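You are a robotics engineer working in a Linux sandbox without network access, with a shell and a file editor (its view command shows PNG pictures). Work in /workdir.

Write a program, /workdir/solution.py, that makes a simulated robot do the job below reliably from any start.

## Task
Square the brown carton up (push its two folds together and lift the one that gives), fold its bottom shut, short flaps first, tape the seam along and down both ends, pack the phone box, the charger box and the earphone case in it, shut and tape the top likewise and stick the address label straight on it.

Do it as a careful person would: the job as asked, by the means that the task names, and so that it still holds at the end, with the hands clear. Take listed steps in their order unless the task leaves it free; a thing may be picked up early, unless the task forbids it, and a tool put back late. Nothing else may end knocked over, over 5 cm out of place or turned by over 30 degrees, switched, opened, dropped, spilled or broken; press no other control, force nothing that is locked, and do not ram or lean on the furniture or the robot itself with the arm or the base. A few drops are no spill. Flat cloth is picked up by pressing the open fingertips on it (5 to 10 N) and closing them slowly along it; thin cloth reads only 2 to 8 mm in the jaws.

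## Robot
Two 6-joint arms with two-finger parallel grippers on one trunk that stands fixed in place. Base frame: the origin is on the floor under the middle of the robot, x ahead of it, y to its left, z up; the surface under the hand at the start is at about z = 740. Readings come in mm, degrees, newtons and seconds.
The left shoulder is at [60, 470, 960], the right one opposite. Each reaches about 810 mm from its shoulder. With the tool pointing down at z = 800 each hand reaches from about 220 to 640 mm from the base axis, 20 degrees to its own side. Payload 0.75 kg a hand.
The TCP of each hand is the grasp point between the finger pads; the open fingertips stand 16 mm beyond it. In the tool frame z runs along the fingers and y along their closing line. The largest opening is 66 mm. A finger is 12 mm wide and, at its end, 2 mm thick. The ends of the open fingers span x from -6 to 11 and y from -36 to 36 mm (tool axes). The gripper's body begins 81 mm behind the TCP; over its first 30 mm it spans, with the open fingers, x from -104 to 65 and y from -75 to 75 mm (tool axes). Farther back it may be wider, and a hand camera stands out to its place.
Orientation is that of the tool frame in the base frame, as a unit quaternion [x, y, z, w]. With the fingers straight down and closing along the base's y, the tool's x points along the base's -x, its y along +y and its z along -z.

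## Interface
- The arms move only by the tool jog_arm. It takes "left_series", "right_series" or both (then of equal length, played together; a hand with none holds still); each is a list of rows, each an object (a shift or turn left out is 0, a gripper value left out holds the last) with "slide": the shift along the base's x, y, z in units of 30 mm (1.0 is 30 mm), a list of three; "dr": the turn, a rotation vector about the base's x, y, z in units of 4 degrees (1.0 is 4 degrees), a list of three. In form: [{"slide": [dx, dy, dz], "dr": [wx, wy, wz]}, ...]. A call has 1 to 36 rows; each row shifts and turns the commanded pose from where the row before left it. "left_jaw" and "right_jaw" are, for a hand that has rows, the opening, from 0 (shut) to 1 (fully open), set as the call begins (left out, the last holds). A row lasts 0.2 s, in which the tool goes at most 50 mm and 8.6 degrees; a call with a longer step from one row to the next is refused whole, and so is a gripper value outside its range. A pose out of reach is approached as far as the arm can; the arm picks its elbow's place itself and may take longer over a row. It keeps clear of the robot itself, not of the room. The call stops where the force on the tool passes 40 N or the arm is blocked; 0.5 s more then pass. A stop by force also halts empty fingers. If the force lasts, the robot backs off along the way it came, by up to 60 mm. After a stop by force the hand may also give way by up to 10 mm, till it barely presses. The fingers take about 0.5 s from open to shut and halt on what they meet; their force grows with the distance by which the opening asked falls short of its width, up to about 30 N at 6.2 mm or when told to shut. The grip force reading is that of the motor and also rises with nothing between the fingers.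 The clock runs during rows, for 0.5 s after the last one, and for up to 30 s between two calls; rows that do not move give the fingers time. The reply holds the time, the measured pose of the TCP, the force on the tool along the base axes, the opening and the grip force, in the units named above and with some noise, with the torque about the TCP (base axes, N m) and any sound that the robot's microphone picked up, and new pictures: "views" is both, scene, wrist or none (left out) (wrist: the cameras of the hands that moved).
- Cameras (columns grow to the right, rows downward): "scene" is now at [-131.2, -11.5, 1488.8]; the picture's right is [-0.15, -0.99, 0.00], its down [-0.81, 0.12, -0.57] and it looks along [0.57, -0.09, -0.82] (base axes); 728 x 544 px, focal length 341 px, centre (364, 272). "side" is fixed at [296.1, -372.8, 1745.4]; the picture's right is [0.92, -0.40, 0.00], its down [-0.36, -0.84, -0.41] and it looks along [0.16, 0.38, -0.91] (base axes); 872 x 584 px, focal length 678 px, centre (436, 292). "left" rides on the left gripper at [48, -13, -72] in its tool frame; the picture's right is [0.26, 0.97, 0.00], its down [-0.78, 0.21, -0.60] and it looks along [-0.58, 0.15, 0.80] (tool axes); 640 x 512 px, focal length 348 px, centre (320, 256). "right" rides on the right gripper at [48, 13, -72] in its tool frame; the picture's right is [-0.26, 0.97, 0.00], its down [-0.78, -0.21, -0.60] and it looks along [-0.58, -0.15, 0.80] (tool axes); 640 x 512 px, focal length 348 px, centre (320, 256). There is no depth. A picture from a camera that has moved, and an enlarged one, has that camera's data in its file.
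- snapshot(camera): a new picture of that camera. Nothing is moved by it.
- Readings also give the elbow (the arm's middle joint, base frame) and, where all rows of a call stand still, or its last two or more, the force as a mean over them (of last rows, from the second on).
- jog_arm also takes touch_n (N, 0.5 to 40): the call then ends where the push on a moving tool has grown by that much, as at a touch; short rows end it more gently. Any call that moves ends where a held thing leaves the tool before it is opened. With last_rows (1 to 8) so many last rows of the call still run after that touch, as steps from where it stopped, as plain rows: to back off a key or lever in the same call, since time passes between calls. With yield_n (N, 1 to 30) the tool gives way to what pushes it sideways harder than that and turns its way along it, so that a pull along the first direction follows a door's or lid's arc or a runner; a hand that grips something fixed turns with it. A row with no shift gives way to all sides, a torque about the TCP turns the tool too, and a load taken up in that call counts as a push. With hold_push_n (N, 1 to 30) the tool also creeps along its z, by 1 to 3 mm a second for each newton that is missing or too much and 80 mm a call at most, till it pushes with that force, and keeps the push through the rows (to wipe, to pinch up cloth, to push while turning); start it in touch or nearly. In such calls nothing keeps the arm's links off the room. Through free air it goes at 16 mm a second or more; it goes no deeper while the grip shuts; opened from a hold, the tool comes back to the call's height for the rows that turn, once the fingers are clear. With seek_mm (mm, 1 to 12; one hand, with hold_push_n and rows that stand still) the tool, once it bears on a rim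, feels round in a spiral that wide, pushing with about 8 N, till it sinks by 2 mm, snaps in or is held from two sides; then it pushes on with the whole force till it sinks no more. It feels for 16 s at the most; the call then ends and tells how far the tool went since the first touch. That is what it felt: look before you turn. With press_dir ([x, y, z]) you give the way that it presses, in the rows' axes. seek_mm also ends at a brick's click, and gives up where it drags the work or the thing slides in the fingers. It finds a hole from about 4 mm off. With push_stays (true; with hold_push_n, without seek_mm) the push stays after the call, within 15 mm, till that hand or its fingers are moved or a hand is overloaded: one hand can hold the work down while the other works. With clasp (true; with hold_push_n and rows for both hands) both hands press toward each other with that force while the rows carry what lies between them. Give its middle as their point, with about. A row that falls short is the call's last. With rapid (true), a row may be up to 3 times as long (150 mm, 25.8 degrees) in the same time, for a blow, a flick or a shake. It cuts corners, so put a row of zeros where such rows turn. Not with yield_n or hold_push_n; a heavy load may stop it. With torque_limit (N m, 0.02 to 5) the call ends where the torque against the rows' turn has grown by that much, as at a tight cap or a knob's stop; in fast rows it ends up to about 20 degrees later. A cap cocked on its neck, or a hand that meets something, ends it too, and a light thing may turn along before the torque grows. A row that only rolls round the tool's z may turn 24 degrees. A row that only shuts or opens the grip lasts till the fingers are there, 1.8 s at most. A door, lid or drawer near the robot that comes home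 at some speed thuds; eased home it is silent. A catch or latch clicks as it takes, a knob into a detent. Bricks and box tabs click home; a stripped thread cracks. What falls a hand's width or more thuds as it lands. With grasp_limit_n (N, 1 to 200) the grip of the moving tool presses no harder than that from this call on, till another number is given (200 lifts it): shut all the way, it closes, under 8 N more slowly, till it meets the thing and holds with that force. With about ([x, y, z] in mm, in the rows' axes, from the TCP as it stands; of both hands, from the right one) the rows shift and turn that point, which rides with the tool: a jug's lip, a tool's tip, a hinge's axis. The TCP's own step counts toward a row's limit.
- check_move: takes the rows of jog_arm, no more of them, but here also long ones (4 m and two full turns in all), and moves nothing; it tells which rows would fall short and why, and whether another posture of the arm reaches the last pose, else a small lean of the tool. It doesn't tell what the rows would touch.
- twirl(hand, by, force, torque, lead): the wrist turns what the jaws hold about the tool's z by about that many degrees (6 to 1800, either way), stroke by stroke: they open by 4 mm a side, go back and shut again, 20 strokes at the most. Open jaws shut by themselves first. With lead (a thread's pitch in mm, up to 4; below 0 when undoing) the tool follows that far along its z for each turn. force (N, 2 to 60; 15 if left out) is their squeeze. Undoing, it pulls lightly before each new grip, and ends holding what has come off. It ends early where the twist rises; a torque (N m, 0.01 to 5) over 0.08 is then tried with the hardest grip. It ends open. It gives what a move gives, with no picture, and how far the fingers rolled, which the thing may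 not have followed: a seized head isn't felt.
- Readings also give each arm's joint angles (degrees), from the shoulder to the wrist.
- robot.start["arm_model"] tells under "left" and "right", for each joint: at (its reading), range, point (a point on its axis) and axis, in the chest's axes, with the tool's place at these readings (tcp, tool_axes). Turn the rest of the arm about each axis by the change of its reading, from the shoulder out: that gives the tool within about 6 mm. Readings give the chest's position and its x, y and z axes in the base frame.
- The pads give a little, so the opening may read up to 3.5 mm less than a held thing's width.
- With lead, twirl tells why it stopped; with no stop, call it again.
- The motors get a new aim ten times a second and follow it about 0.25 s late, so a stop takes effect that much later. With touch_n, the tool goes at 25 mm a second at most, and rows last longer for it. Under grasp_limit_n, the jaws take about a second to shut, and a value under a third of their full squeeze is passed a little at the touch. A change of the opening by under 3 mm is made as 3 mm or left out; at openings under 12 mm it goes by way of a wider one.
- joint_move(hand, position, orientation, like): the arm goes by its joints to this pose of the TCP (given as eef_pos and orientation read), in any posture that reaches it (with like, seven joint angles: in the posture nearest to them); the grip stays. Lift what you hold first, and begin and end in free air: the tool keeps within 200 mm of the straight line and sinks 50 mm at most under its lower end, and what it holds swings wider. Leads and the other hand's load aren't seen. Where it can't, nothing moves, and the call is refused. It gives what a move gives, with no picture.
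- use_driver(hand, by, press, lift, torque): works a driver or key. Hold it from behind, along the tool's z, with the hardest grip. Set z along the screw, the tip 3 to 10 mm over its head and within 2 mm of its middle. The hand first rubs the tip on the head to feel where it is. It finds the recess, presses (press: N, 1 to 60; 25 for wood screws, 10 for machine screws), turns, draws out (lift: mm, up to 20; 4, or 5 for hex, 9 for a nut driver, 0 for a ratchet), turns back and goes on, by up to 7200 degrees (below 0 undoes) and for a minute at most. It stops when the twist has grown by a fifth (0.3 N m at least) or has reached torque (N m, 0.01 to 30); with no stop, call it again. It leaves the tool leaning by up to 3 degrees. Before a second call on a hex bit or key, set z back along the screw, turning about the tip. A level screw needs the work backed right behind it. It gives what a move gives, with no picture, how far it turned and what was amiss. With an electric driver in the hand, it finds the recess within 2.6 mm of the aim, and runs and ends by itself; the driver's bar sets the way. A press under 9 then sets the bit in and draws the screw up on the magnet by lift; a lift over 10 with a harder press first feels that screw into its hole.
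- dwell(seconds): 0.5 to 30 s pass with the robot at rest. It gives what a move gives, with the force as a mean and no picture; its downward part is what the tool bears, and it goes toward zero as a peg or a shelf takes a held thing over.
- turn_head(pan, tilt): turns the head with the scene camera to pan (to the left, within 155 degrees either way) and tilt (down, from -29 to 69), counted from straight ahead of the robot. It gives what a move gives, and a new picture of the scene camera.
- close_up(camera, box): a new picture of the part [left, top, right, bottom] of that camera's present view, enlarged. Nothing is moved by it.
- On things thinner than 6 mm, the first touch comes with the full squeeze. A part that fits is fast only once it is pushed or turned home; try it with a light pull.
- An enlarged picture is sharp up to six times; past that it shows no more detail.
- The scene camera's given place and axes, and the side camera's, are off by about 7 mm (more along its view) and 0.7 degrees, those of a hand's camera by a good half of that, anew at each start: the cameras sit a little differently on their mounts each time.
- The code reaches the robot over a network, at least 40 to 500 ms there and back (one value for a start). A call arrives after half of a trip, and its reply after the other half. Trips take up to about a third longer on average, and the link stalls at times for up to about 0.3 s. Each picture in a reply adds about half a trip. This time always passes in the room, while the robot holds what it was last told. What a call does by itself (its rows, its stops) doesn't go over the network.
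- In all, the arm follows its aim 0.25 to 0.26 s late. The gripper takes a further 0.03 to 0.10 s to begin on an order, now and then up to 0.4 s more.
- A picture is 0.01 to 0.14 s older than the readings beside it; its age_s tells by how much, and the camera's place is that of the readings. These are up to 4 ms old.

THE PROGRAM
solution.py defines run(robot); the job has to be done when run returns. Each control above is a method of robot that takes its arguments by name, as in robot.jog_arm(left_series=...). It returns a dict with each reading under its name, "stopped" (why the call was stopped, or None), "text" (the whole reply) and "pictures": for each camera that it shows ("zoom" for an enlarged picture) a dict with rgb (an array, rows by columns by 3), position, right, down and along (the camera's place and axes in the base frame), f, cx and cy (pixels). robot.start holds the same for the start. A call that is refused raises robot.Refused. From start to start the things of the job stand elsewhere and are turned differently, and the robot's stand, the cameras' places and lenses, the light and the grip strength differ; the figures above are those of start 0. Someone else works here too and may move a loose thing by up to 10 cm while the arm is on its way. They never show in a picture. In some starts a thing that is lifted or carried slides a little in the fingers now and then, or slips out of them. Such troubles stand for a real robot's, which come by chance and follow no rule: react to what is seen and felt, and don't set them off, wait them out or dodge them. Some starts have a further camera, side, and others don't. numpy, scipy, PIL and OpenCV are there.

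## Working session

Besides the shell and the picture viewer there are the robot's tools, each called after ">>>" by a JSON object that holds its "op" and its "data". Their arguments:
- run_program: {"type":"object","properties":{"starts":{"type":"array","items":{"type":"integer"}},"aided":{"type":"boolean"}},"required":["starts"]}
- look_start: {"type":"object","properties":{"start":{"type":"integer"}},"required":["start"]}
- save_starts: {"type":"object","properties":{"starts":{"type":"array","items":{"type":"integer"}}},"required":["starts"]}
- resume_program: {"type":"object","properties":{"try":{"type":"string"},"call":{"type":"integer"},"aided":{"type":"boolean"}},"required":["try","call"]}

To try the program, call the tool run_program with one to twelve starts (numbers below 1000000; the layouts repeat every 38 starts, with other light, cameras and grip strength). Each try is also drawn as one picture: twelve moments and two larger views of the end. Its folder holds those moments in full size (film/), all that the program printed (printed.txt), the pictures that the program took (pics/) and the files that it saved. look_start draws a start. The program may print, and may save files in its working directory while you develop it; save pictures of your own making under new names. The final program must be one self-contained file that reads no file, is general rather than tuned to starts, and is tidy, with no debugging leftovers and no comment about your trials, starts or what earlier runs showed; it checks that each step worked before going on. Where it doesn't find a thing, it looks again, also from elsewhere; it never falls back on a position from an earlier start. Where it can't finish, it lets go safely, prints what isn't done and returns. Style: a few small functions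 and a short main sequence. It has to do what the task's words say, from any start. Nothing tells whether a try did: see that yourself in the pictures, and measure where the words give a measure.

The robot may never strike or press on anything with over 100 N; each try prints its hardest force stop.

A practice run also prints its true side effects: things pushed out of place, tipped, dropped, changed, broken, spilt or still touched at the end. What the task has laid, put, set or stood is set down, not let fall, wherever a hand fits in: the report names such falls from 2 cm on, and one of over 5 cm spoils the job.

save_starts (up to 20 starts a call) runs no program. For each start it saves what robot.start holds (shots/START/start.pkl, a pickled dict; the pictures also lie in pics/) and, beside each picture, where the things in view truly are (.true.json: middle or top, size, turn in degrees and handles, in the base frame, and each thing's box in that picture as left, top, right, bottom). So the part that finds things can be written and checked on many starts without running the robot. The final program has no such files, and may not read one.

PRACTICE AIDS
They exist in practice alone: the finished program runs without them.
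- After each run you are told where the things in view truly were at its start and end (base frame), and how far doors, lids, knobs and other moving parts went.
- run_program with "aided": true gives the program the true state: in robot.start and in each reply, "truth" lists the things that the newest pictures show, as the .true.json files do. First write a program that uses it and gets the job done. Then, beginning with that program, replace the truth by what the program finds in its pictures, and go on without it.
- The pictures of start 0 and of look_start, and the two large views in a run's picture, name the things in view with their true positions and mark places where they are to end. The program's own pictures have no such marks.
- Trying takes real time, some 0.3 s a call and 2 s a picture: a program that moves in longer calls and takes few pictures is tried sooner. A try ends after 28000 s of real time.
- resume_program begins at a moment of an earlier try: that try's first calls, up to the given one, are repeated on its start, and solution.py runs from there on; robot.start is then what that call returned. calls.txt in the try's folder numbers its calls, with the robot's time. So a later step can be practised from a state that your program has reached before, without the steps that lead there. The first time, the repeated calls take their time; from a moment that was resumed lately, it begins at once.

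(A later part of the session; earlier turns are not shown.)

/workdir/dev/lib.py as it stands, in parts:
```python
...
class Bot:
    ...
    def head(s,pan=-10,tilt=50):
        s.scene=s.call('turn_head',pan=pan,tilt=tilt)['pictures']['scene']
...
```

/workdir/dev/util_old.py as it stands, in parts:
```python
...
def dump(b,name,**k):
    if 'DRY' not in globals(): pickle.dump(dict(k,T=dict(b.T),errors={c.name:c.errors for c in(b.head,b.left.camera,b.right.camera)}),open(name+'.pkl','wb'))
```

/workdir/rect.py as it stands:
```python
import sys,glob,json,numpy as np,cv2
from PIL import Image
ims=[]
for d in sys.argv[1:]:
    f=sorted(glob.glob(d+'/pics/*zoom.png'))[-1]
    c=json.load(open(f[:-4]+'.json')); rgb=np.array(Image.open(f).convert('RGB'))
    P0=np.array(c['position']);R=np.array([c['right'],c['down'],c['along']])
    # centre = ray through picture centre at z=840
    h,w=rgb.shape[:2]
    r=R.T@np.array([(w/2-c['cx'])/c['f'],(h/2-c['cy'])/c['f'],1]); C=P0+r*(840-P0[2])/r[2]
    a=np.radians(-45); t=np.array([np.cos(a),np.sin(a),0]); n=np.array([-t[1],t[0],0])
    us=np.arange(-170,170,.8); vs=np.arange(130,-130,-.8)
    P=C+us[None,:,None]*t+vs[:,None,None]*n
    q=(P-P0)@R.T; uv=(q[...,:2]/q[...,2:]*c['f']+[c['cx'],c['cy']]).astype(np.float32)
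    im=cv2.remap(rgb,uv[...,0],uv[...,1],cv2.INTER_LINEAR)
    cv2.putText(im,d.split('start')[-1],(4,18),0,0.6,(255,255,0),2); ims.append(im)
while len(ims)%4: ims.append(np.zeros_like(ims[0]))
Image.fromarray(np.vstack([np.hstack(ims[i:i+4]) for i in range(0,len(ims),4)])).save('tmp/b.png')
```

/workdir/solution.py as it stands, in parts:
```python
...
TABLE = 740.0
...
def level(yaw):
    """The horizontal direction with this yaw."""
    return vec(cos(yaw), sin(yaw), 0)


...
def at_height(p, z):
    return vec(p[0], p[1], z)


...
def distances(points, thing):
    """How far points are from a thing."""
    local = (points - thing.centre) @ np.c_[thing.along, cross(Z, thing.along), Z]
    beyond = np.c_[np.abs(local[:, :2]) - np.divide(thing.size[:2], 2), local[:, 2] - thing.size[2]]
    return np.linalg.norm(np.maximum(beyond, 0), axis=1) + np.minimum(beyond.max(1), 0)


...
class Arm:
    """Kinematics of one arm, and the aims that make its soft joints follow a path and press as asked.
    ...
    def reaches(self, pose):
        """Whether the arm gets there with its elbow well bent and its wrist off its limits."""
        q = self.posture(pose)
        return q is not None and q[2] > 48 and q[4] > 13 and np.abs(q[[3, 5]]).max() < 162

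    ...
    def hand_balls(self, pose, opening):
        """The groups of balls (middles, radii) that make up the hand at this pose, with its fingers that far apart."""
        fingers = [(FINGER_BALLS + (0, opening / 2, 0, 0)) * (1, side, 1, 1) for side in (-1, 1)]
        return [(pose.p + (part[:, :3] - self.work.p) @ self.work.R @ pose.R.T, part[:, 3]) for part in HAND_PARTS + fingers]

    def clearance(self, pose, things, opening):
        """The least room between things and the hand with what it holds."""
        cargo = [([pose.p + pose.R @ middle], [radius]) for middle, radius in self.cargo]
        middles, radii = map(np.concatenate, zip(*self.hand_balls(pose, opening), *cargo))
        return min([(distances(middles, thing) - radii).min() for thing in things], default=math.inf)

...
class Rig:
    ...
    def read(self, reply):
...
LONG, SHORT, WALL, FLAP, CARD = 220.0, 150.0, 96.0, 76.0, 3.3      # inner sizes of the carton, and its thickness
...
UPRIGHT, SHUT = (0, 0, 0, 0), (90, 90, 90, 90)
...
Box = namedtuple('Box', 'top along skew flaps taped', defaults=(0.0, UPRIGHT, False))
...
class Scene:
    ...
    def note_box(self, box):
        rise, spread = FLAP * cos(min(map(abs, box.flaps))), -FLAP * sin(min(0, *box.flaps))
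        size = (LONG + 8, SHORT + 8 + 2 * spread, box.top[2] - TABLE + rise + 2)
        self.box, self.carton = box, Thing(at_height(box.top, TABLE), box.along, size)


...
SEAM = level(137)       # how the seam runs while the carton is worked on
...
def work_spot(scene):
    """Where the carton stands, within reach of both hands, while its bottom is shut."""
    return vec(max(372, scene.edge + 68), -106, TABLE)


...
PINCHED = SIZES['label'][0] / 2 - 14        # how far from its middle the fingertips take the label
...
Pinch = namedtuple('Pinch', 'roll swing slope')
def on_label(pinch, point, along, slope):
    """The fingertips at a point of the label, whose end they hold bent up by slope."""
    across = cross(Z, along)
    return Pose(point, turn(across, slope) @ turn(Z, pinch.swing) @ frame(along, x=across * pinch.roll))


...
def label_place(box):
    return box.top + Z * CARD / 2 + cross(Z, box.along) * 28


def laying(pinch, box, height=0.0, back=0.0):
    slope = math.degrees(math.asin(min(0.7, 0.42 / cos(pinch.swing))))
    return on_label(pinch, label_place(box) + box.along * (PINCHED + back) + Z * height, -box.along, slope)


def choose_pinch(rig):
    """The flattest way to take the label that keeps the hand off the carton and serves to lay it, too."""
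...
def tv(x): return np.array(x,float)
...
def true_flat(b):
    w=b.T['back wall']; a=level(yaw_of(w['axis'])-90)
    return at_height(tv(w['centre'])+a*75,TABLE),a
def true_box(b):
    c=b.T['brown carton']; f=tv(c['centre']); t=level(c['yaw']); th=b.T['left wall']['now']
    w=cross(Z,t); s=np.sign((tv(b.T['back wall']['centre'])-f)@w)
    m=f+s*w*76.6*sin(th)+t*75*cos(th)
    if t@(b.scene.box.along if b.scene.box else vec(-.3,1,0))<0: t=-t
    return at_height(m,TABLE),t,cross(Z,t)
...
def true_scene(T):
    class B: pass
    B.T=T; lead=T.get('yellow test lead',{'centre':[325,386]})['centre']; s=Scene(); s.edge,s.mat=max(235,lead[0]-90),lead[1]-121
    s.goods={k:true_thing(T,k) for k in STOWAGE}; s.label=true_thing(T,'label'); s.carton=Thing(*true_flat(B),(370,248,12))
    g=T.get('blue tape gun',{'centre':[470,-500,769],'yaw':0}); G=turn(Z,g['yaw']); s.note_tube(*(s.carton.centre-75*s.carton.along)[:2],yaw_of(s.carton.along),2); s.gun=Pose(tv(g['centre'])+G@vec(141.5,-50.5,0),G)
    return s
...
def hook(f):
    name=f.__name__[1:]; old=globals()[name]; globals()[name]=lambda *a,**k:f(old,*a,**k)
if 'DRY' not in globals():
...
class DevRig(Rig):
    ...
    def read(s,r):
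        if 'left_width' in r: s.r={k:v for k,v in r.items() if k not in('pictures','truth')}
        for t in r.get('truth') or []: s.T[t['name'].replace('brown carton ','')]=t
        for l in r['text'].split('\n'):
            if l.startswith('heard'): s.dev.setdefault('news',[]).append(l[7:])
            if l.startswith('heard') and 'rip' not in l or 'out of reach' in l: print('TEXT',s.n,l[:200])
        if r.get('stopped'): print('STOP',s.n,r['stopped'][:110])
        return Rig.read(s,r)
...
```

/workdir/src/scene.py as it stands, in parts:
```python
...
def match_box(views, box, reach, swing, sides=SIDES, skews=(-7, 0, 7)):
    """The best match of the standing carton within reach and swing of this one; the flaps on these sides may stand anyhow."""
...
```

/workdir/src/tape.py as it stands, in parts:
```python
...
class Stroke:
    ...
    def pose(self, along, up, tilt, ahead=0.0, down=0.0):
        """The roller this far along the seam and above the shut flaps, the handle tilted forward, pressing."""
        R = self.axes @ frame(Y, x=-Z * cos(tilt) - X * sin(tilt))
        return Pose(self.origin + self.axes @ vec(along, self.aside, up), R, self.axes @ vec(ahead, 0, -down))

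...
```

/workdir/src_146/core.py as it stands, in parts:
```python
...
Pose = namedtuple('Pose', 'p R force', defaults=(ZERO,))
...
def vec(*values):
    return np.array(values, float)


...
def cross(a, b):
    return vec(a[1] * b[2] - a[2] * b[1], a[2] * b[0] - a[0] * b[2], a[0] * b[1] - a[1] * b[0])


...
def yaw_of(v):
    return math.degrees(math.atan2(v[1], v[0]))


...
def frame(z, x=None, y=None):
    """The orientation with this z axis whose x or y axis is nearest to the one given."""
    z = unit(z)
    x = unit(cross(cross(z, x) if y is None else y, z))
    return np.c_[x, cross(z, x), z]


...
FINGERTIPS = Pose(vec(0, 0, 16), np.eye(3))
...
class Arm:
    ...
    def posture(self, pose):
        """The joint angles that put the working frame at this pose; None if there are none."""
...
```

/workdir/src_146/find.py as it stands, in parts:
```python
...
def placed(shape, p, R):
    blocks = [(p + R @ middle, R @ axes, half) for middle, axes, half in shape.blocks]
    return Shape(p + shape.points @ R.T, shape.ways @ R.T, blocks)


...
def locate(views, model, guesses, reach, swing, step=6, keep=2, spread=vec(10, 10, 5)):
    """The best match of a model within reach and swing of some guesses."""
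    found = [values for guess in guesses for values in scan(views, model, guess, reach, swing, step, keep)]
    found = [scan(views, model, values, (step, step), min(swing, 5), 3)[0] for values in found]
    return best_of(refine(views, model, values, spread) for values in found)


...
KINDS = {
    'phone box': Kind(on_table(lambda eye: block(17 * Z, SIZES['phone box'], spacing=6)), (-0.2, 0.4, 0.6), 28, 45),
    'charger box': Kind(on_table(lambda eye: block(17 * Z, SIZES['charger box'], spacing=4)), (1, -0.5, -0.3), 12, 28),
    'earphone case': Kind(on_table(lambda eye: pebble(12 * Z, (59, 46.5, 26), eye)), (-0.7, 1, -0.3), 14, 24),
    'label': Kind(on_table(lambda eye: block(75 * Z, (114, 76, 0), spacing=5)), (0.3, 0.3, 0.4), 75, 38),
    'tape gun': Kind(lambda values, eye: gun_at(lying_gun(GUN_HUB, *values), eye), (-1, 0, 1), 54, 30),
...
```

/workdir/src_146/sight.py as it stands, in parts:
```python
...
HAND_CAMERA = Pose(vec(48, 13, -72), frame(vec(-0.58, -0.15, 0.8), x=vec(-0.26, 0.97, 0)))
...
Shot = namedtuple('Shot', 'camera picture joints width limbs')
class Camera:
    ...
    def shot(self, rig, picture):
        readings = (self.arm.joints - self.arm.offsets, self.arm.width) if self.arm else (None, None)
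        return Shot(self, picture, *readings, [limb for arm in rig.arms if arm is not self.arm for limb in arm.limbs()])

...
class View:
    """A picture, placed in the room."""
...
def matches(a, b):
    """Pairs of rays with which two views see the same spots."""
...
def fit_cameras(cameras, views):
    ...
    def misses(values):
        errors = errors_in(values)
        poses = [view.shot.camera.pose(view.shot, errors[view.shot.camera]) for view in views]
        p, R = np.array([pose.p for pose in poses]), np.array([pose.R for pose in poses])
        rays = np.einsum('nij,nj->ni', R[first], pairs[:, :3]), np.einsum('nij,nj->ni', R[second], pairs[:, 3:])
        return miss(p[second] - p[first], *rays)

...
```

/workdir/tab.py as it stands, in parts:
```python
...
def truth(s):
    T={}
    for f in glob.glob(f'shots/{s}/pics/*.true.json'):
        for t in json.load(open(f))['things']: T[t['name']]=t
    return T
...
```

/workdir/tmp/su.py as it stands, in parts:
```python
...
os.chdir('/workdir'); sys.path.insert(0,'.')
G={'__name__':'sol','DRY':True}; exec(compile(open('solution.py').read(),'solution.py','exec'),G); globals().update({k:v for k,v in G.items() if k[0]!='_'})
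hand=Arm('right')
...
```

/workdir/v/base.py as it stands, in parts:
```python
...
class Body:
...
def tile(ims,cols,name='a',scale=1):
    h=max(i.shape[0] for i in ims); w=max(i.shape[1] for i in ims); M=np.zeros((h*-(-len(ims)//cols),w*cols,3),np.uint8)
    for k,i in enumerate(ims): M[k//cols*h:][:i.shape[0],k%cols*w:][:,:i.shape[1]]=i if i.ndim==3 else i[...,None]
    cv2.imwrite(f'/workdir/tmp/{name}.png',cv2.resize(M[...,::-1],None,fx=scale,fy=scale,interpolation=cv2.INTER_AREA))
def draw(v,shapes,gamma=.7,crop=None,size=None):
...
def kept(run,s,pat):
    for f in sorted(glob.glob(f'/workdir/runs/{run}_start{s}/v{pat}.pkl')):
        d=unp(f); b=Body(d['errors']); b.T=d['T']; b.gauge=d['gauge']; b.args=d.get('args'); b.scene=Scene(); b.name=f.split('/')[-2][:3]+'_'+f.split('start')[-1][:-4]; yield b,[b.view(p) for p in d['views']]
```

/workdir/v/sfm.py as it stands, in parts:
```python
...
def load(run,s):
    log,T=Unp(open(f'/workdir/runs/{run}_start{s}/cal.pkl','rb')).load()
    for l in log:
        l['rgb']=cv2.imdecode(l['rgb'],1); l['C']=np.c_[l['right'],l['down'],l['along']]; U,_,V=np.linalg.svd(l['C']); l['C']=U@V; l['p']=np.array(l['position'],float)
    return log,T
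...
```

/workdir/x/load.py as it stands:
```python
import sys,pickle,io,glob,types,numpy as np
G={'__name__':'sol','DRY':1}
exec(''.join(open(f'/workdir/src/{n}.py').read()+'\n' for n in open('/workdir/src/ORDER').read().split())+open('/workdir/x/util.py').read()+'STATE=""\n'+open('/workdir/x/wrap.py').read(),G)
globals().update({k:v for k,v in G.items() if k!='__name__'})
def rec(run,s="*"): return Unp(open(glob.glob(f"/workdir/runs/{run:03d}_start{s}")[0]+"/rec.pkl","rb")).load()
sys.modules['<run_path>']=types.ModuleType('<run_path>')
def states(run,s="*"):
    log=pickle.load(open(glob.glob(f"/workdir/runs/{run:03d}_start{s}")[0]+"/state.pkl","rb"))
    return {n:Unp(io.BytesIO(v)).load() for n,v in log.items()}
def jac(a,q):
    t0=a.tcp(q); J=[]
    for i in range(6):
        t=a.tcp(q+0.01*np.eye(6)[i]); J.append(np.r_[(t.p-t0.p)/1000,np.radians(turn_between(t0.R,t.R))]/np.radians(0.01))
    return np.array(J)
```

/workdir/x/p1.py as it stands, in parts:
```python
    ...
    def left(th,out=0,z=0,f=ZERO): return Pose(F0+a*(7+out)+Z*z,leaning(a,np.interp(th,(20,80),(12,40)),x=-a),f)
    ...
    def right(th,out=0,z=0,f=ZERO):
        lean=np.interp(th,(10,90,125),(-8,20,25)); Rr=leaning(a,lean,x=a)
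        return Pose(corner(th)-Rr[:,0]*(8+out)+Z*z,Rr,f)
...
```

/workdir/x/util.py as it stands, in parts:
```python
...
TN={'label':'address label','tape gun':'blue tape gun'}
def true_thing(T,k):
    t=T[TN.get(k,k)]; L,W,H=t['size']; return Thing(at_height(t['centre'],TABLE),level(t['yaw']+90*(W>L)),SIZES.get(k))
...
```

View /workdir/tmp/a.png

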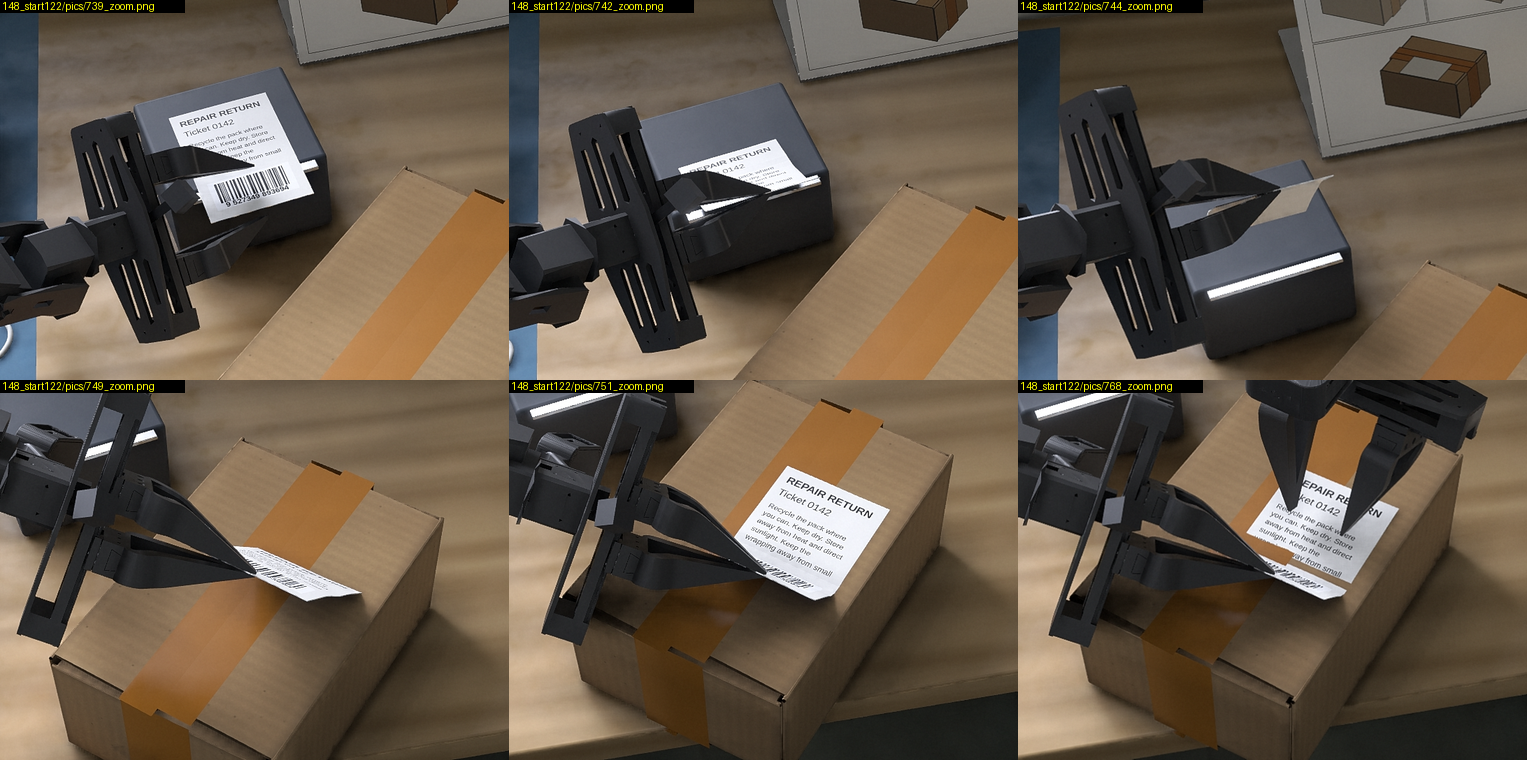

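```bash
cd /workdir && cat > tmp/lab.py <<'EOF'
import sys,pickle,os
os.chdir('/workdir'); sys.path.insert(0,'.'); from tab import truth
G={'__name__':'sol','DRY':True}; exec(compile(open('solution.py').read(),'solution.py','exec'),G); globals().update({k:v for k,v in G.items() if k[0]!='_'})
class R: pass
for n in range(38):
    T={k.replace('brown carton ',''):v for k,v in truth(n).items()}
    if 'back wall' not in T: c=T['brown carton']; T['back wall']={'axis':level(c['yaw']-90),'centre':tv(c['centre'])+150*level(c['yaw'])}
    s=true_scene(T); r=R(); r.scene=s; r.left=Arm('left'); o=[]
    for d in ((0,0),(10,12)):
        s.note_box(Box(at_height(work_spot(s)+(*d,0),TABLE+CARD/2+WALL),SEAM,0,SHUT))
        try:
            p=choose_pinch(r); o.append(f'{tuple(p)} {r.left.clearance(laying(p,s.box,10,1),[s.carton],0):.0f} rail {min((distances(m,s.carton)-q).min() for m,q in r.left.hand_balls(laying(p,s.box,10,1),0)[:3]):.0f}')
        except Trouble: o.append('none')
    print(n,*o,sep=' | ')
r.left=Arm('left')
for swing in (-60,-50,-40,-30):
  for roll in (1,-1):
    o=[]
    for slope in range(25,76,10):
        P=on_label(Pinch(roll,swing,0),label_place(s.box)+s.box.along*PINCHED+10*Z,-s.box.along,slope)
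        o.append(f'{slope}:{min((distances(m,s.carton)-q).min() for m,q in r.left.hand_balls(P,0)[:3]):.0f}/{r.left.clearance(P,[s.carton],0):.0f}/{int(r.left.reaches(P))}')
    print(swing,roll,*o)
EOF
python3 tmp/lab.py | awk 'NR>38 || !/\((-?1), (0|-10|10), 20\) .* \((-?1), (0|-10|10), 20\)/'; python3 rect.py runs/148_start122 runs/148_start131 runs/148_start148 runs/148_start23
```

```text
2 | (1, -10, 25) 7 rail 24 | (-1, -30, 20) 6 rail 14
8 | (-1, -60, 45) -11 rail -11 | (-1, -60, 45) -11 rail -11
17 | (1, -10, 30) 7 rail 24 | (-1, -50, 20) -0 rail -0
22 | (-1, -30, 20) 6 rail 14 | (-1, -30, 20) 6 rail 14
34 | (-1, -30, 20) 6 rail 14 | (-1, -30, 20) 6 rail 14
35 | (1, -10, 25) 7 rail 24 | (1, -30, 20) 6 rail 14
-60 1 25:-21/-21/1 35:-15/-15/0 45:-12/-12/0 55:-10/-10/1 65:-9/-9/1 75:-9/-9/1
-60 -1 25:-21/-21/1 35:-15/-15/1 45:-12/-12/1 55:-4/-4/1 65:8/6/1 75:19/6/1
-50 1 25:-9/-9/1 35:-3/-3/0 45:1/1/0 55:6/6/1 65:7/6/1 75:9/6/1
-50 -1 25:-9/-9/1 35:-3/-3/1 45:1/1/1 55:11/6/1 65:23/6/1 75:34/6/1
-40 1 25:-1/-1/1 35:8/6/1 45:14/6/0 55:21/7/1 65:24/7/1 75:27/7/1
-40 -1 25:-1/-1/1 35:8/6/1 45:14/6/1 55:24/7/1 65:36/7/1 75:45/7/1
-30 1 25:9/3/1 35:18/7/1 45:25/7/0 55:35/7/1 65:40/7/1 75:44/7/1
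-30 -1 25:9/3/1 35:18/7/1 45:25/7/1 55:35/7/1 65:47/7/1 75:59/7/1
```

View /workdir/tmp/b.png

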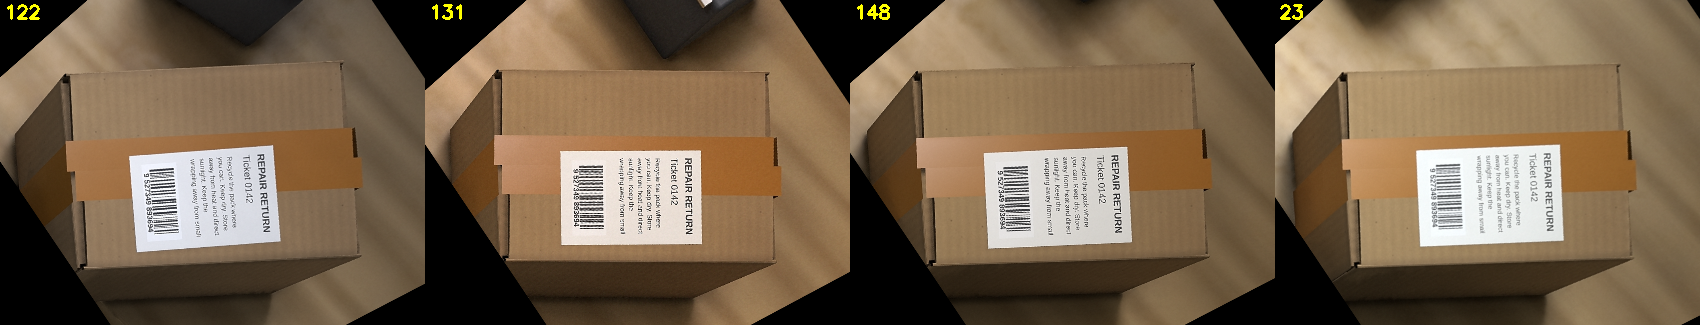

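```bash
cd /workdir && cat > tmp/mv.py <<'EOF'
exec(open('/workdir/v/base.py').read())
from PIL import Image
b=Body()
def pic(f):
    p=json.load(open(f+'.json')); p['rgb']=np.array(Image.open(f+'.png').convert('RGB')); return View(Shot(b.head,p,None,None,[]))
for n in (677,736):
    v=pic(f'/workdir/runs/146_start122/pics/{n}_zoom'); m=match_box([v],Box(vec(372,-106,TABLE+CARD/2+WALL),SEAM,0,SHUT,True),60,15,()); print(n,m.values[:4],m.score)
EOF
python3 tmp/mv.py
cat > tmp/ov.py <<'EOF'
exec(open('/workdir/v/base.py').read())
ims=[]
for b,vs in kept('148','127','*_cphon'):
    if not any(k in b.name for k in sys.argv[1:]): continue
    G['look']=lambda *a:vs[0]; G['confirm'](b,b.left,'phone box',*b.args); g=b.scene.goods['phone box']; t=true_thing(b.T,'phone box')
    M=KINDS['phone box'].model
    print(b.name,g.centre-t.centre,vs[0].p)
    ims.append(draw(vs[0],[(M,vec(*g.centre[:2],yaw_of(g.along))),(M,vec(*t.centre[:2],yaw_of(t.along)))]))
print({k:c.errors for k,c in b.cams.items()})
tile(ims,3,scale=.8)
EOF
python3 tmp/ov.py v061 v063 v084 v392 v397 v426
```

```text
677 [ 374.38 -101.93  137.06    0.3 ] 0.32718994657872086
736 [ 374.83 -105.05  136.74    3.47] 0.35531434076850543
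148_127/v061_cphon [  0.18 -13.42   0.  ] [318.14 -17.61 923.28]
148_127/v063_cphon [  0.68 -16.1    0.  ] [313.52  17.3  873.93]
148_127/v084_cphon [ -3.79 -18.3    0.  ] [310.62   6.08 874.85]
148_127/v392_cphon [ -7.15 -15.98   0.  ] [ 537.29 -341.59  908.38]
148_127/v397_cphon [-11.57 -21.82   0.  ] [ 539.22 -303.64  862.16]
148_127/v426_cphon [  8.73 -20.29   0.  ] [ 555.47 -301.25  863.65]
{'scene': array([-0.34, -7.81, -8.35,  0.68, -0.41, -0.45]), 'left': array([ 3.16, -4.01,  0.14, -0.56,  0.26,  0.05,  0.28,  0.58, -0.46,  1.79, -0.96, -1.77]), 'right': array([ 4.19,  4.32, -2.97,  0.01, -0.58,  0.05,  0.  ,  1.36, -0.84, -1.73,  2.03,  0.71])}
```

View /workdir/tmp/a.png

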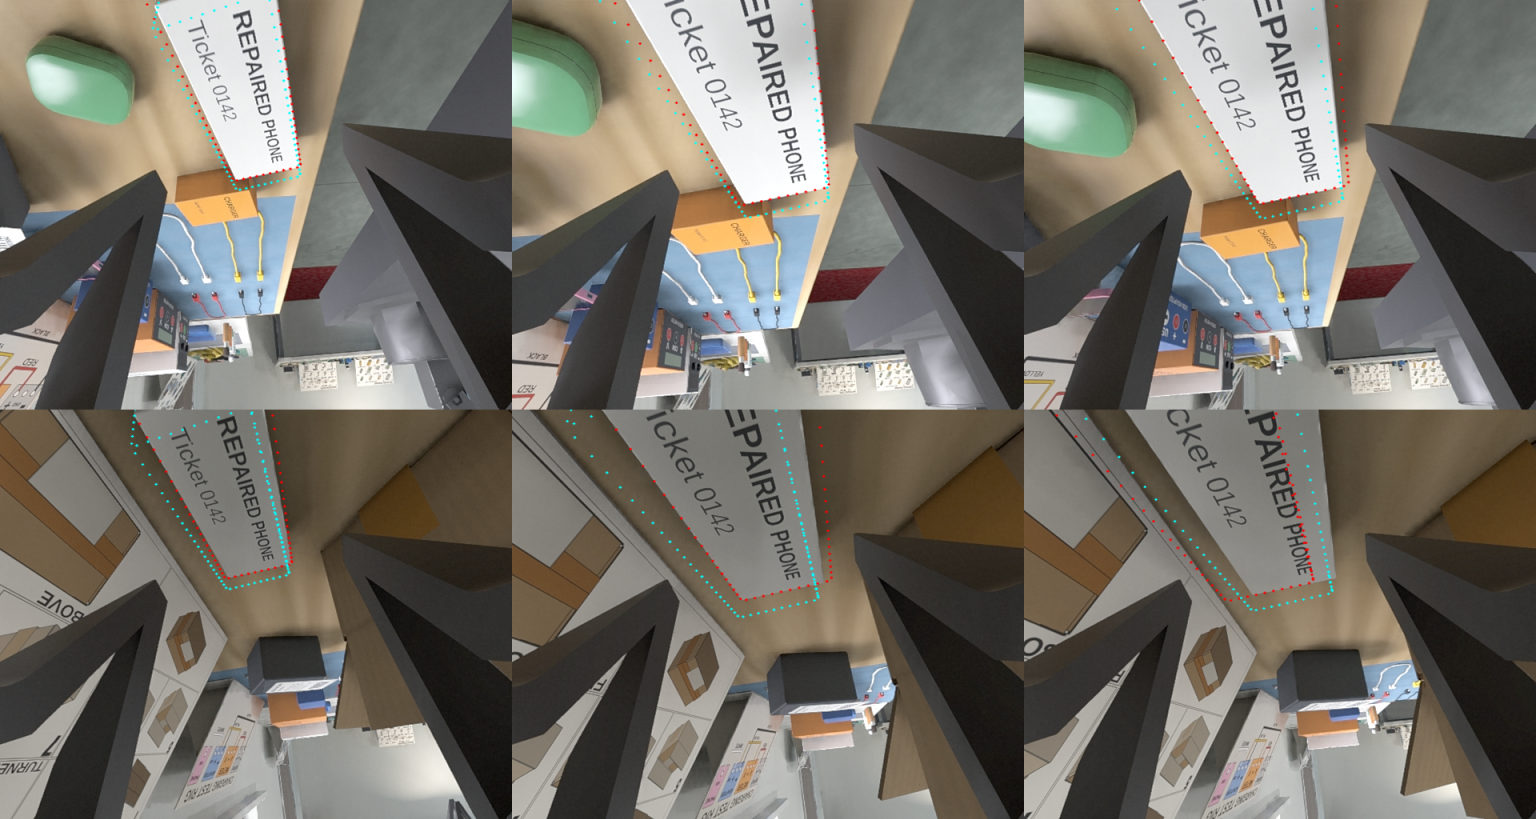

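```bash
cd /workdir && cat > tmp/zz.py <<'EOF'
exec(open('/workdir/v/base.py').read())
NM={'phon':'phone box','char':'charger box','labe':'label'}
for d in sorted(glob.glob('runs/13[4569]_start*')+glob.glob('runs/14[28]_start*'))[int(sys.argv[1])::2]:
    o={}
    for b,vs in kept(d[5:8],d.split('start')[1],'*_c[pcl]???'):
        k=NM[b.name[-4:]]; key=(vs[0].shot.camera.name[0],k[:2])
        if len(o.get(key,[]))>=3 or TN.get(k,k) not in b.T: continue
        M0=KINDS[k].model; M=lambda v,eye: placed(M0(v[:3],eye-v[3]*Z),v[3]*Z,np.eye(3))
        t=true_thing(b.T,k); g=vec(*(t.centre+b.gauge)[:2],yaw_of(t.along))
        m=locate(vs,M,[np.r_[g,z] for z in (-12,-6,0,6,12)],(16,16),4,4,1,vec(10,10,5,6))
        if m.score>.28: o.setdefault(key,[]).append(round(m.values[3]))
    if o: print(d[5:],*[f'{k[0]}.{k[1]} {v}' for k,v in sorted(o.items())],'| q23',b.left.offsets[1:3].round(1),b.right.offsets[1:3].round(1),'head',b.head.errors[2].round(),flush=True)
EOF
(python3 tmp/zz.py 0 > tmp/z0.txt & python3 tmp/zz.py 1 > tmp/z1.txt; wait); sort tmp/z0.txt tmp/z1.txt | tr -d ','
```

```text
134_start1 l.ch [-5 -4] l.la [-2] r.ph [-3 -2 -5] | q23 [0.3 0.1] [0.4 0.3] head -5.0
134_start12 l.ch [-3 -3 -4] l.la [0] l.ph [-3 -2] | q23 [ 0.2 -0.4] [ 0.1 -0.2] head 0.0
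134_start19 l.ch [0 1] l.la [-3] l.ph [1 1 1] | q23 [-0.5  0.2] [ 0.2 -0.9] head 8.0
134_start22 l.ch [-3 -3] l.la [0] l.ph [-3 -2 -3] | q23 [-0.2  0.5] [0.3 0. ] head -5.0
134_start3 l.ch [-5 -4 -3] l.la [0] l.ph [-2 -3 -3] | q23 [-0.2  0.1] [ 0.1 -0.2] head -3.0
134_start34 l.ch [1 1] l.ph [1 1 1] | q23 [-0.4 -0.1] [-0.6  0.2] head -0.0
134_start36 l.ch [-4 -3] l.la [0] l.ph [-3 -3 -2] | q23 [-0.1  0. ] [ 0.2 -0.3] head -0.0
134_start7 l.ch [-4 -3] l.la [-1] l.ph [-1 -2] | q23 [ 0.4 -0.5] [ 0.5 -0.3] head -7.0
135_start0 l.ch [-3 -3] l.la [1] l.ph [-3 -4 -3] | q23 [ 0.3 -0.6] [-0.   0.2] head -12.0
135_start10 l.ch [-3 -2] l.la [0] l.ph [-2 -3] | q23 [0.1 0. ] [0.  0.4] head -0.0
135_start11 l.ch [1 1] l.ph [0 -1] | q23 [-0.2 -0.5] [-0.1 -0.2] head -7.0
135_start13 r.ph [-1 -1] | q23 [ 0.  -0.2] [ 0.4 -0.4] head -9.0
135_start14 l.ch [-2 -1] l.la [3] l.ph [0 -1 0] | q23 [-0.1 -0.4] [-0.1  0.3] head -6.0
135_start34 l.ch [1 1 1] l.la [6] l.ph [1 1 0] | q23 [-0.5 -0.1] [-0.6  0.1] head -2.0
135_start6 l.ph [0 -1] r.ch [-2 -2] | q23 [-0.3  0.2] [0. 0.] head -3.0
135_start9 l.ch [-4 -4] l.la [-1] l.ph [-2 -2] | q23 [0.2 0.1] [0.3 0.1] head -3.0
136_start11 l.ch [0 1] l.la [5] l.ph [0 0] | q23 [-0.2 -0.4] [-0.2 -0. ] head -2.0
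136_start13 l.ch [-1 -1] l.la [2] r.ph [2 1 -1] | q23 [-0.1 -0.1] [ 0.2 -0.3] head -7.0
136_start15 l.ch [-2 -2] l.la [1] l.ph [-2 -2 -3] | q23 [ 0.1 -0.1] [-0.2  0.3] head -0.0
136_start16 l.ch [-4 -3 -4] l.la [1] l.ph [-2 -2] | q23 [-0.2  0.2] [ 0.1 -0.1] head 13.0
136_start17 l.ch [-1 -1] l.ph [0 -1 0] | q23 [-0.1  0.1] [ 0.2 -0.3] head 6.0
136_start2 l.ch [-1 -1] l.la [2] l.ph [-2 -1 -2] | q23 [ 0.1 -0.3] [-0.2  0.1] head 8.0
136_start5 l.ch [-5 14] l.la [-3] l.ph [-2 -3 -3] | q23 [ 0.5 -0.2] [0.4 0.1] head -11.0
136_start6 l.la [1] l.ph [0 -1 -1] r.ch [-3 -3 -2] | q23 [-0.2  0.2] [ 0.2 -0.1] head -3.0
139_start18 l.ch [-3 -3] l.la [1] l.ph [-3 -2 -3] | q23 [-0.1 -0.1] [0.1 0.3] head -8.0
139_start20 l.ch [0 1] l.la [5] l.ph [0 0 -1] | q23 [-0.4  0.4] [-0.2 -0.3] head 1.0
139_start21 l.ch [-2 -1 -1] l.la [3] l.ph [-1 -1 -1] | q23 [-0.  -0.2] [-0.2  0.2] head -5.0
139_start23 l.ch [0 1] l.la [5] l.ph [0 0] | q23 [-0.3 -0.2] [-0.1 -0.7] head -7.0
139_start24 l.ch [1 1] l.la [5] l.ph [0 0 -1] | q23 [-0.8  0.4] [-0.2 -0.3] head -1.0
139_start25 l.ch [-2 -1 -2] l.la [3] l.ph [-1 -1 -1] | q23 [-0.2  0.2] [-0.1  0.1] head -6.0
139_start26 l.ch [-7 -7] l.la [-4] l.ph [-5 -5] | q23 [ 0.7 -0.1] [ 0.8 -0. ] head 3.0
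139_start27 l.ch [-4 -3 -4] l.la [-1] l.ph [-2 -2 -3] | q23 [ 0.3 -0.2] [ 0.1 -0. ] head 8.0
142_start84 l.ch [-1 1] l.ph [1 1] | q23 [-0.4  0.3] [-0.3  0. ] head 8.0
148_start122 l.ch [-2 -1 -2] l.la [2] l.ph [-1 -1 -1] | q23 [-0.2  0.2] [ 0.1 -0.1] head -9.0
148_start127 r.ph [-6 -7 -6] | q23 [ 0.6 -0.5] [ 1.4 -0.8] head -8.0
148_start131 l.ch [-1 -2] l.la [-12] l.ph [-1 -1 -2] | q23 [-0.1  0.1] [ 0.1 -0.1] head 7.0
148_start148 l.ch [-1 -1 0] l.la [3] l.ph [0 -1 -1] | q23 [-0.3 -0.1] [-0.6  0.5] head -8.0
148_start23 l.ch [0 0] l.la [5] l.ph [0 0] | q23 [-0.2 -0.3] [-0.1 -0.6] head -6.0
```

```bash
cd /workdir && cat > v/recal.py <<'EOF'
exec(open('/workdir/v/base.py').read())
from PIL import Image
import os
def cal_views(d):
    """the calibration views of a run; joints from the cameras' read poses"""
    b=Body(); fs=sorted(glob.glob(d+'/pics/*.json'))[:60]; vs=[]; seen=0
    for f in fs:
        n,cam=os.path.basename(f)[:-5].split('_')[:2]
        if int(n)==0 or 'true' in f: continue
        if cam=='scene':
            seen+=1
            if seen==2: break
            continue
        p=json.load(open(f)); p['rgb']=np.array(Image.open(f[:-4]+'png').convert('RGB'))
        if cam=='zoom': vs.append(View(Shot(b.head,p,None,None,[]))); continue
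        a=b.cams[cam].arm; mount=a.mirror@HAND_CAMERA.R@np.diag([a.mirror[1,1],1,1]); R=frame(p['along'],x=p['right'])@mount.T
        q=a.posture(Pose(tv(p['position'])+R@(FINGERTIPS.p-a.mirror@HAND_CAMERA.p),R))
        vs.append(View(Shot(b.cams[cam],p,q,66,[])))
    return b,vs
def pairs_of(d):
    f=f'/workdir/tmp/pairs_{os.path.basename(d)}.pkl'
    if not os.path.exists(f):
        b,vs=cal_views(d); found=[(i,j,matches(vs[i],vs[j])[:120]) for i,j in combinations(range(len(vs)),2)]
        pickle.dump(([(v.shot.camera.name,{k:x for k,x in v.shot.picture.items() if k!='rgb'},v.shot.joints) for v in vs],found),open(f,'wb'))
    return pickle.load(open(f,'rb'))
RUNS=sorted(glob.glob('/workdir/runs/13[4569]_start*')+glob.glob('/workdir/runs/14[28]_start*'))
if __name__=='__main__' or 1:
    if len(sys.argv)>1 and sys.argv[1] in '01':
        for d in RUNS[int(sys.argv[1])::2]: s,f=pairs_of(d); print(d[14:],len(s),sum(len(p) for _,_,p in f),end='; ',flush=True)
EOF
time (python3 v/recal.py 0 & python3 v/recal.py 1; wait)
```

```text
134_start12 23 4399; 134_start1 23 6242; 134_start19 23 4645; 134_start22 23 6504; 134_start3 23 5551; 134_start34 23 5041; 134_start36 23 3542; 134_start7 23 4363; 135_start0 23 4738; 135_start10 23 5093; 135_start11 23 4854; 135_start13 23 6183; 135_start14 23 5275; 135_start34 23 4759; 135_start6 23 4670; 135_start9 23 7934; 136_start11 23 4843; 136_start13 23 6206; 136_start15 23 5673; 136_start16 23 4734; 136_start17 23 6618; 136_start2 23 5225; 136_start5 23 7299; 139_start18 23 3318; 136_start6 23 4642; 139_start20 23 4932; 139_start21 23 4235; 139_start24 23 2505; 139_start23 23 4485; 139_start26 23 4961; 139_start25 23 6199; 142_start84 23 3435; 139_start27 23 5234; 148_start127 23 5867; 148_start122 23 3929; 148_start148 23 4100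; 148_start131 23 5453; 148_start23 23 4317; 
real	5m11.599s
user	9m29.569s
sys	0m25.246s
```

```bash
cd /workdir && cat > v/rc2.py <<'EOF'
sys_argv=__import__('sys').argv; A=sys_argv[1:]; del sys_argv[1:]
exec(open('/workdir/v/recal.py').read())
def setup(d):
    shots,found=pairs_of(d); b=Body(); S=[Shot(b.cams[c],p,q,66,[]) for c,p,q in shots]
    first, second = np.repeat([(i, j) for i, j, _ in found], [len(pairs) for _, _, pairs in found], axis=0).T
    return b,S,first,second,np.vstack([p for _,_,p in found])
def geometry(b,S,first,second,pairs,errors):
    poses=[s.camera.pose(s,errors[s.camera.name]) for s in S]; p,R=np.array([x.p for x in poses]),np.array([x.R for x in poses])
    return p[first],p[second],np.einsum('nij,nj->ni',R[first],pairs[:,:3]),np.einsum('nij,nj->ni',R[second],pairs[:,3:])
def meet(pa,pb,a,c):
    n=np.cross(a,c); s=(n*n).sum(1); return pa+a*((np.cross(pb-pa,c)*n).sum(1)/(s+1e-9))[:,None],np.sqrt(s)
def run_errors(d): return unp(sorted(glob.glob(d+'/v*.pkl'))[0])['errors']
if A==['hist']:
    import matplotlib; matplotlib.use('Agg'); import matplotlib.pyplot as plt
    fig,ax=plt.subplots(4,4,figsize=(15,9))
    for k,n in enumerate(('148_start127','139_start26','139_start24','135_start34','134_start1','148_start131','136_start2','139_start18')):
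        d='/workdir/runs/'+n; z=setup(d); P,s=meet(*geometry(*z,run_errors(d))); P=P[s>.15]
        a=ax.flat[2*k]; a.hist(P[:,2]-740,np.arange(-20,90,1)); a.set_title(n); a=ax.flat[2*k+1]; m=abs(P[:,2]-745)<18; a.scatter(-P[m,1],P[m,0],c=P[m,2]-740,s=6,cmap='jet',vmin=-12,vmax=16); a.set_xlim(-700,700); a.set_ylim(200,900)
    plt.tight_layout(); plt.savefig('/workdir/tmp/a.png',dpi=85)
EOF
python3 v/rc2.py hist
```

```text
Traceback (most recent call last):
  File "/workdir/v/rc2.py", line 14, in <module>
    import matplotlib; matplotlib.use('Agg'); import matplotlib.pyplot as plt
    ^^^^^^^^^^^^^^^^^
ModuleNotFoundError: No module named 'matplotlib'
```

View /workdir/tmp/a.png

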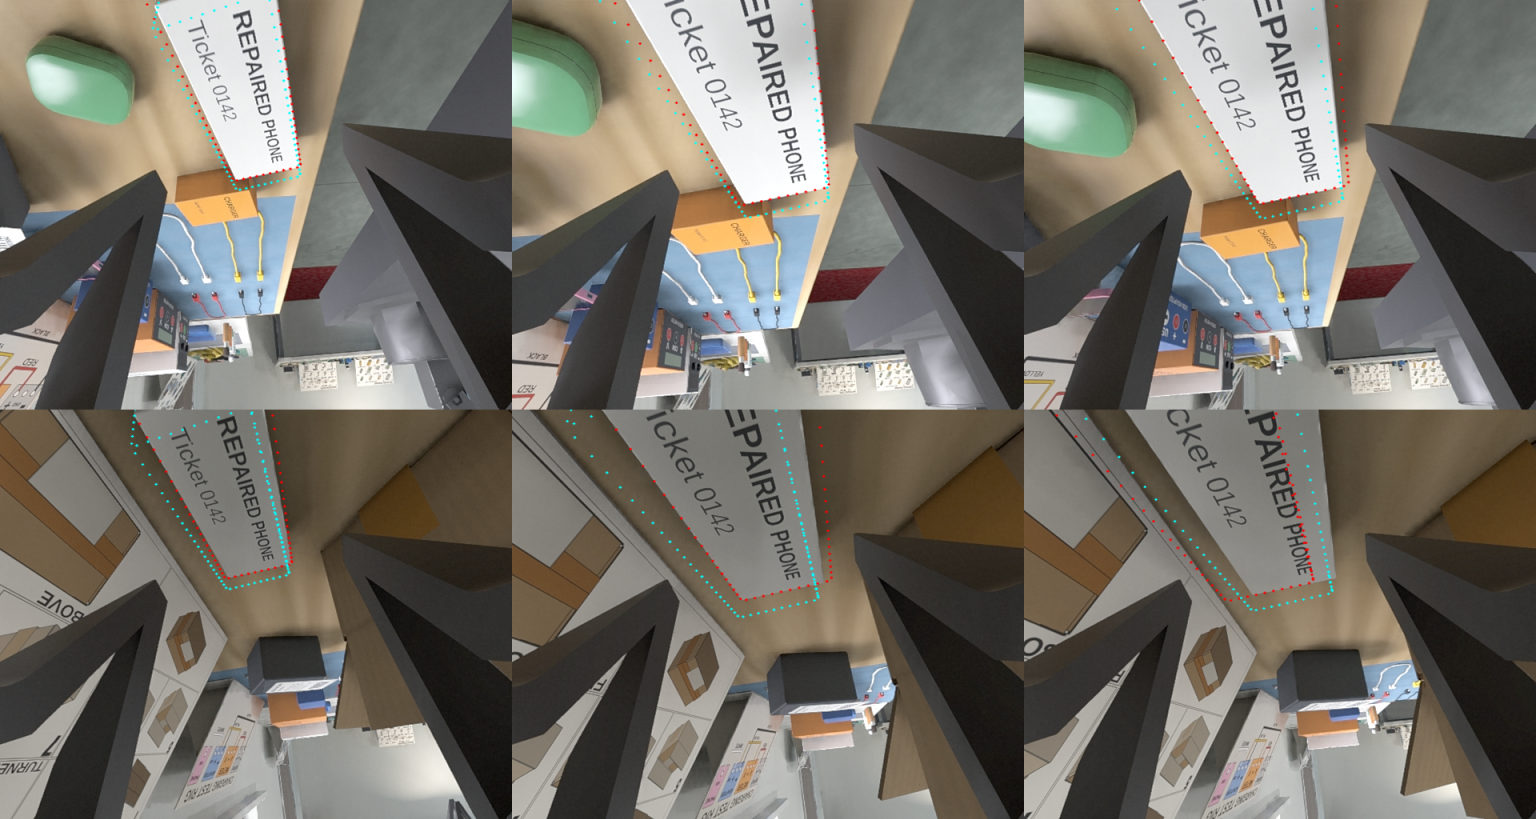

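```bash
cd /workdir && python3 - <<'EOF'
s=open('v/rc2.py').read(); i=s.index("if A==['hist']")
open('v/rc2.py','w').write(s[:i]+'''if A==['hist']:
    ims=[]
    for k,n in enumerate(('148_start127','139_start26','139_start24','135_start34','134_start1','148_start131','136_start2','139_start18')):
        d='/workdir/runs/'+n; z=setup(d); P,s=meet(*geometry(*z,run_errors(d))); P=P[s>.15]
        im=np.full((200,370,3),255,np.uint8); h=np.histogram(P[:,2]-740,np.arange(-20,101,1))[0]
        for t in (0,34,75): cv2.line(im,((t+20)*3,0),((t+20)*3,200),(255,0,0),1)
        for i,c in enumerate(h): cv2.rectangle(im,(3*i,199),(3*i+2,199-2*int(c)),(0,0,0),-1)
        cv2.putText(im,n,(100,15),0,.5,(0,0,255)); ims.append(im); im=np.full((200,370,3),90,np.uint8)
        for p in P[abs(P[:,2]-745)<18]: cv2.circle(im,(int(185-p[1]/3.8),int(200-(p[0]-200)/3.8)),2,[int(x) for x in cv2.applyColorMap(np.uint8([[np.clip((p[2]-728)*9,0,255)]]),2)[0,0][::-1]],-1)
        ims.append(im)
    tile(ims,4)
''')
EOF
python3 v/rc2.py hist
```

```text
(no output)
```

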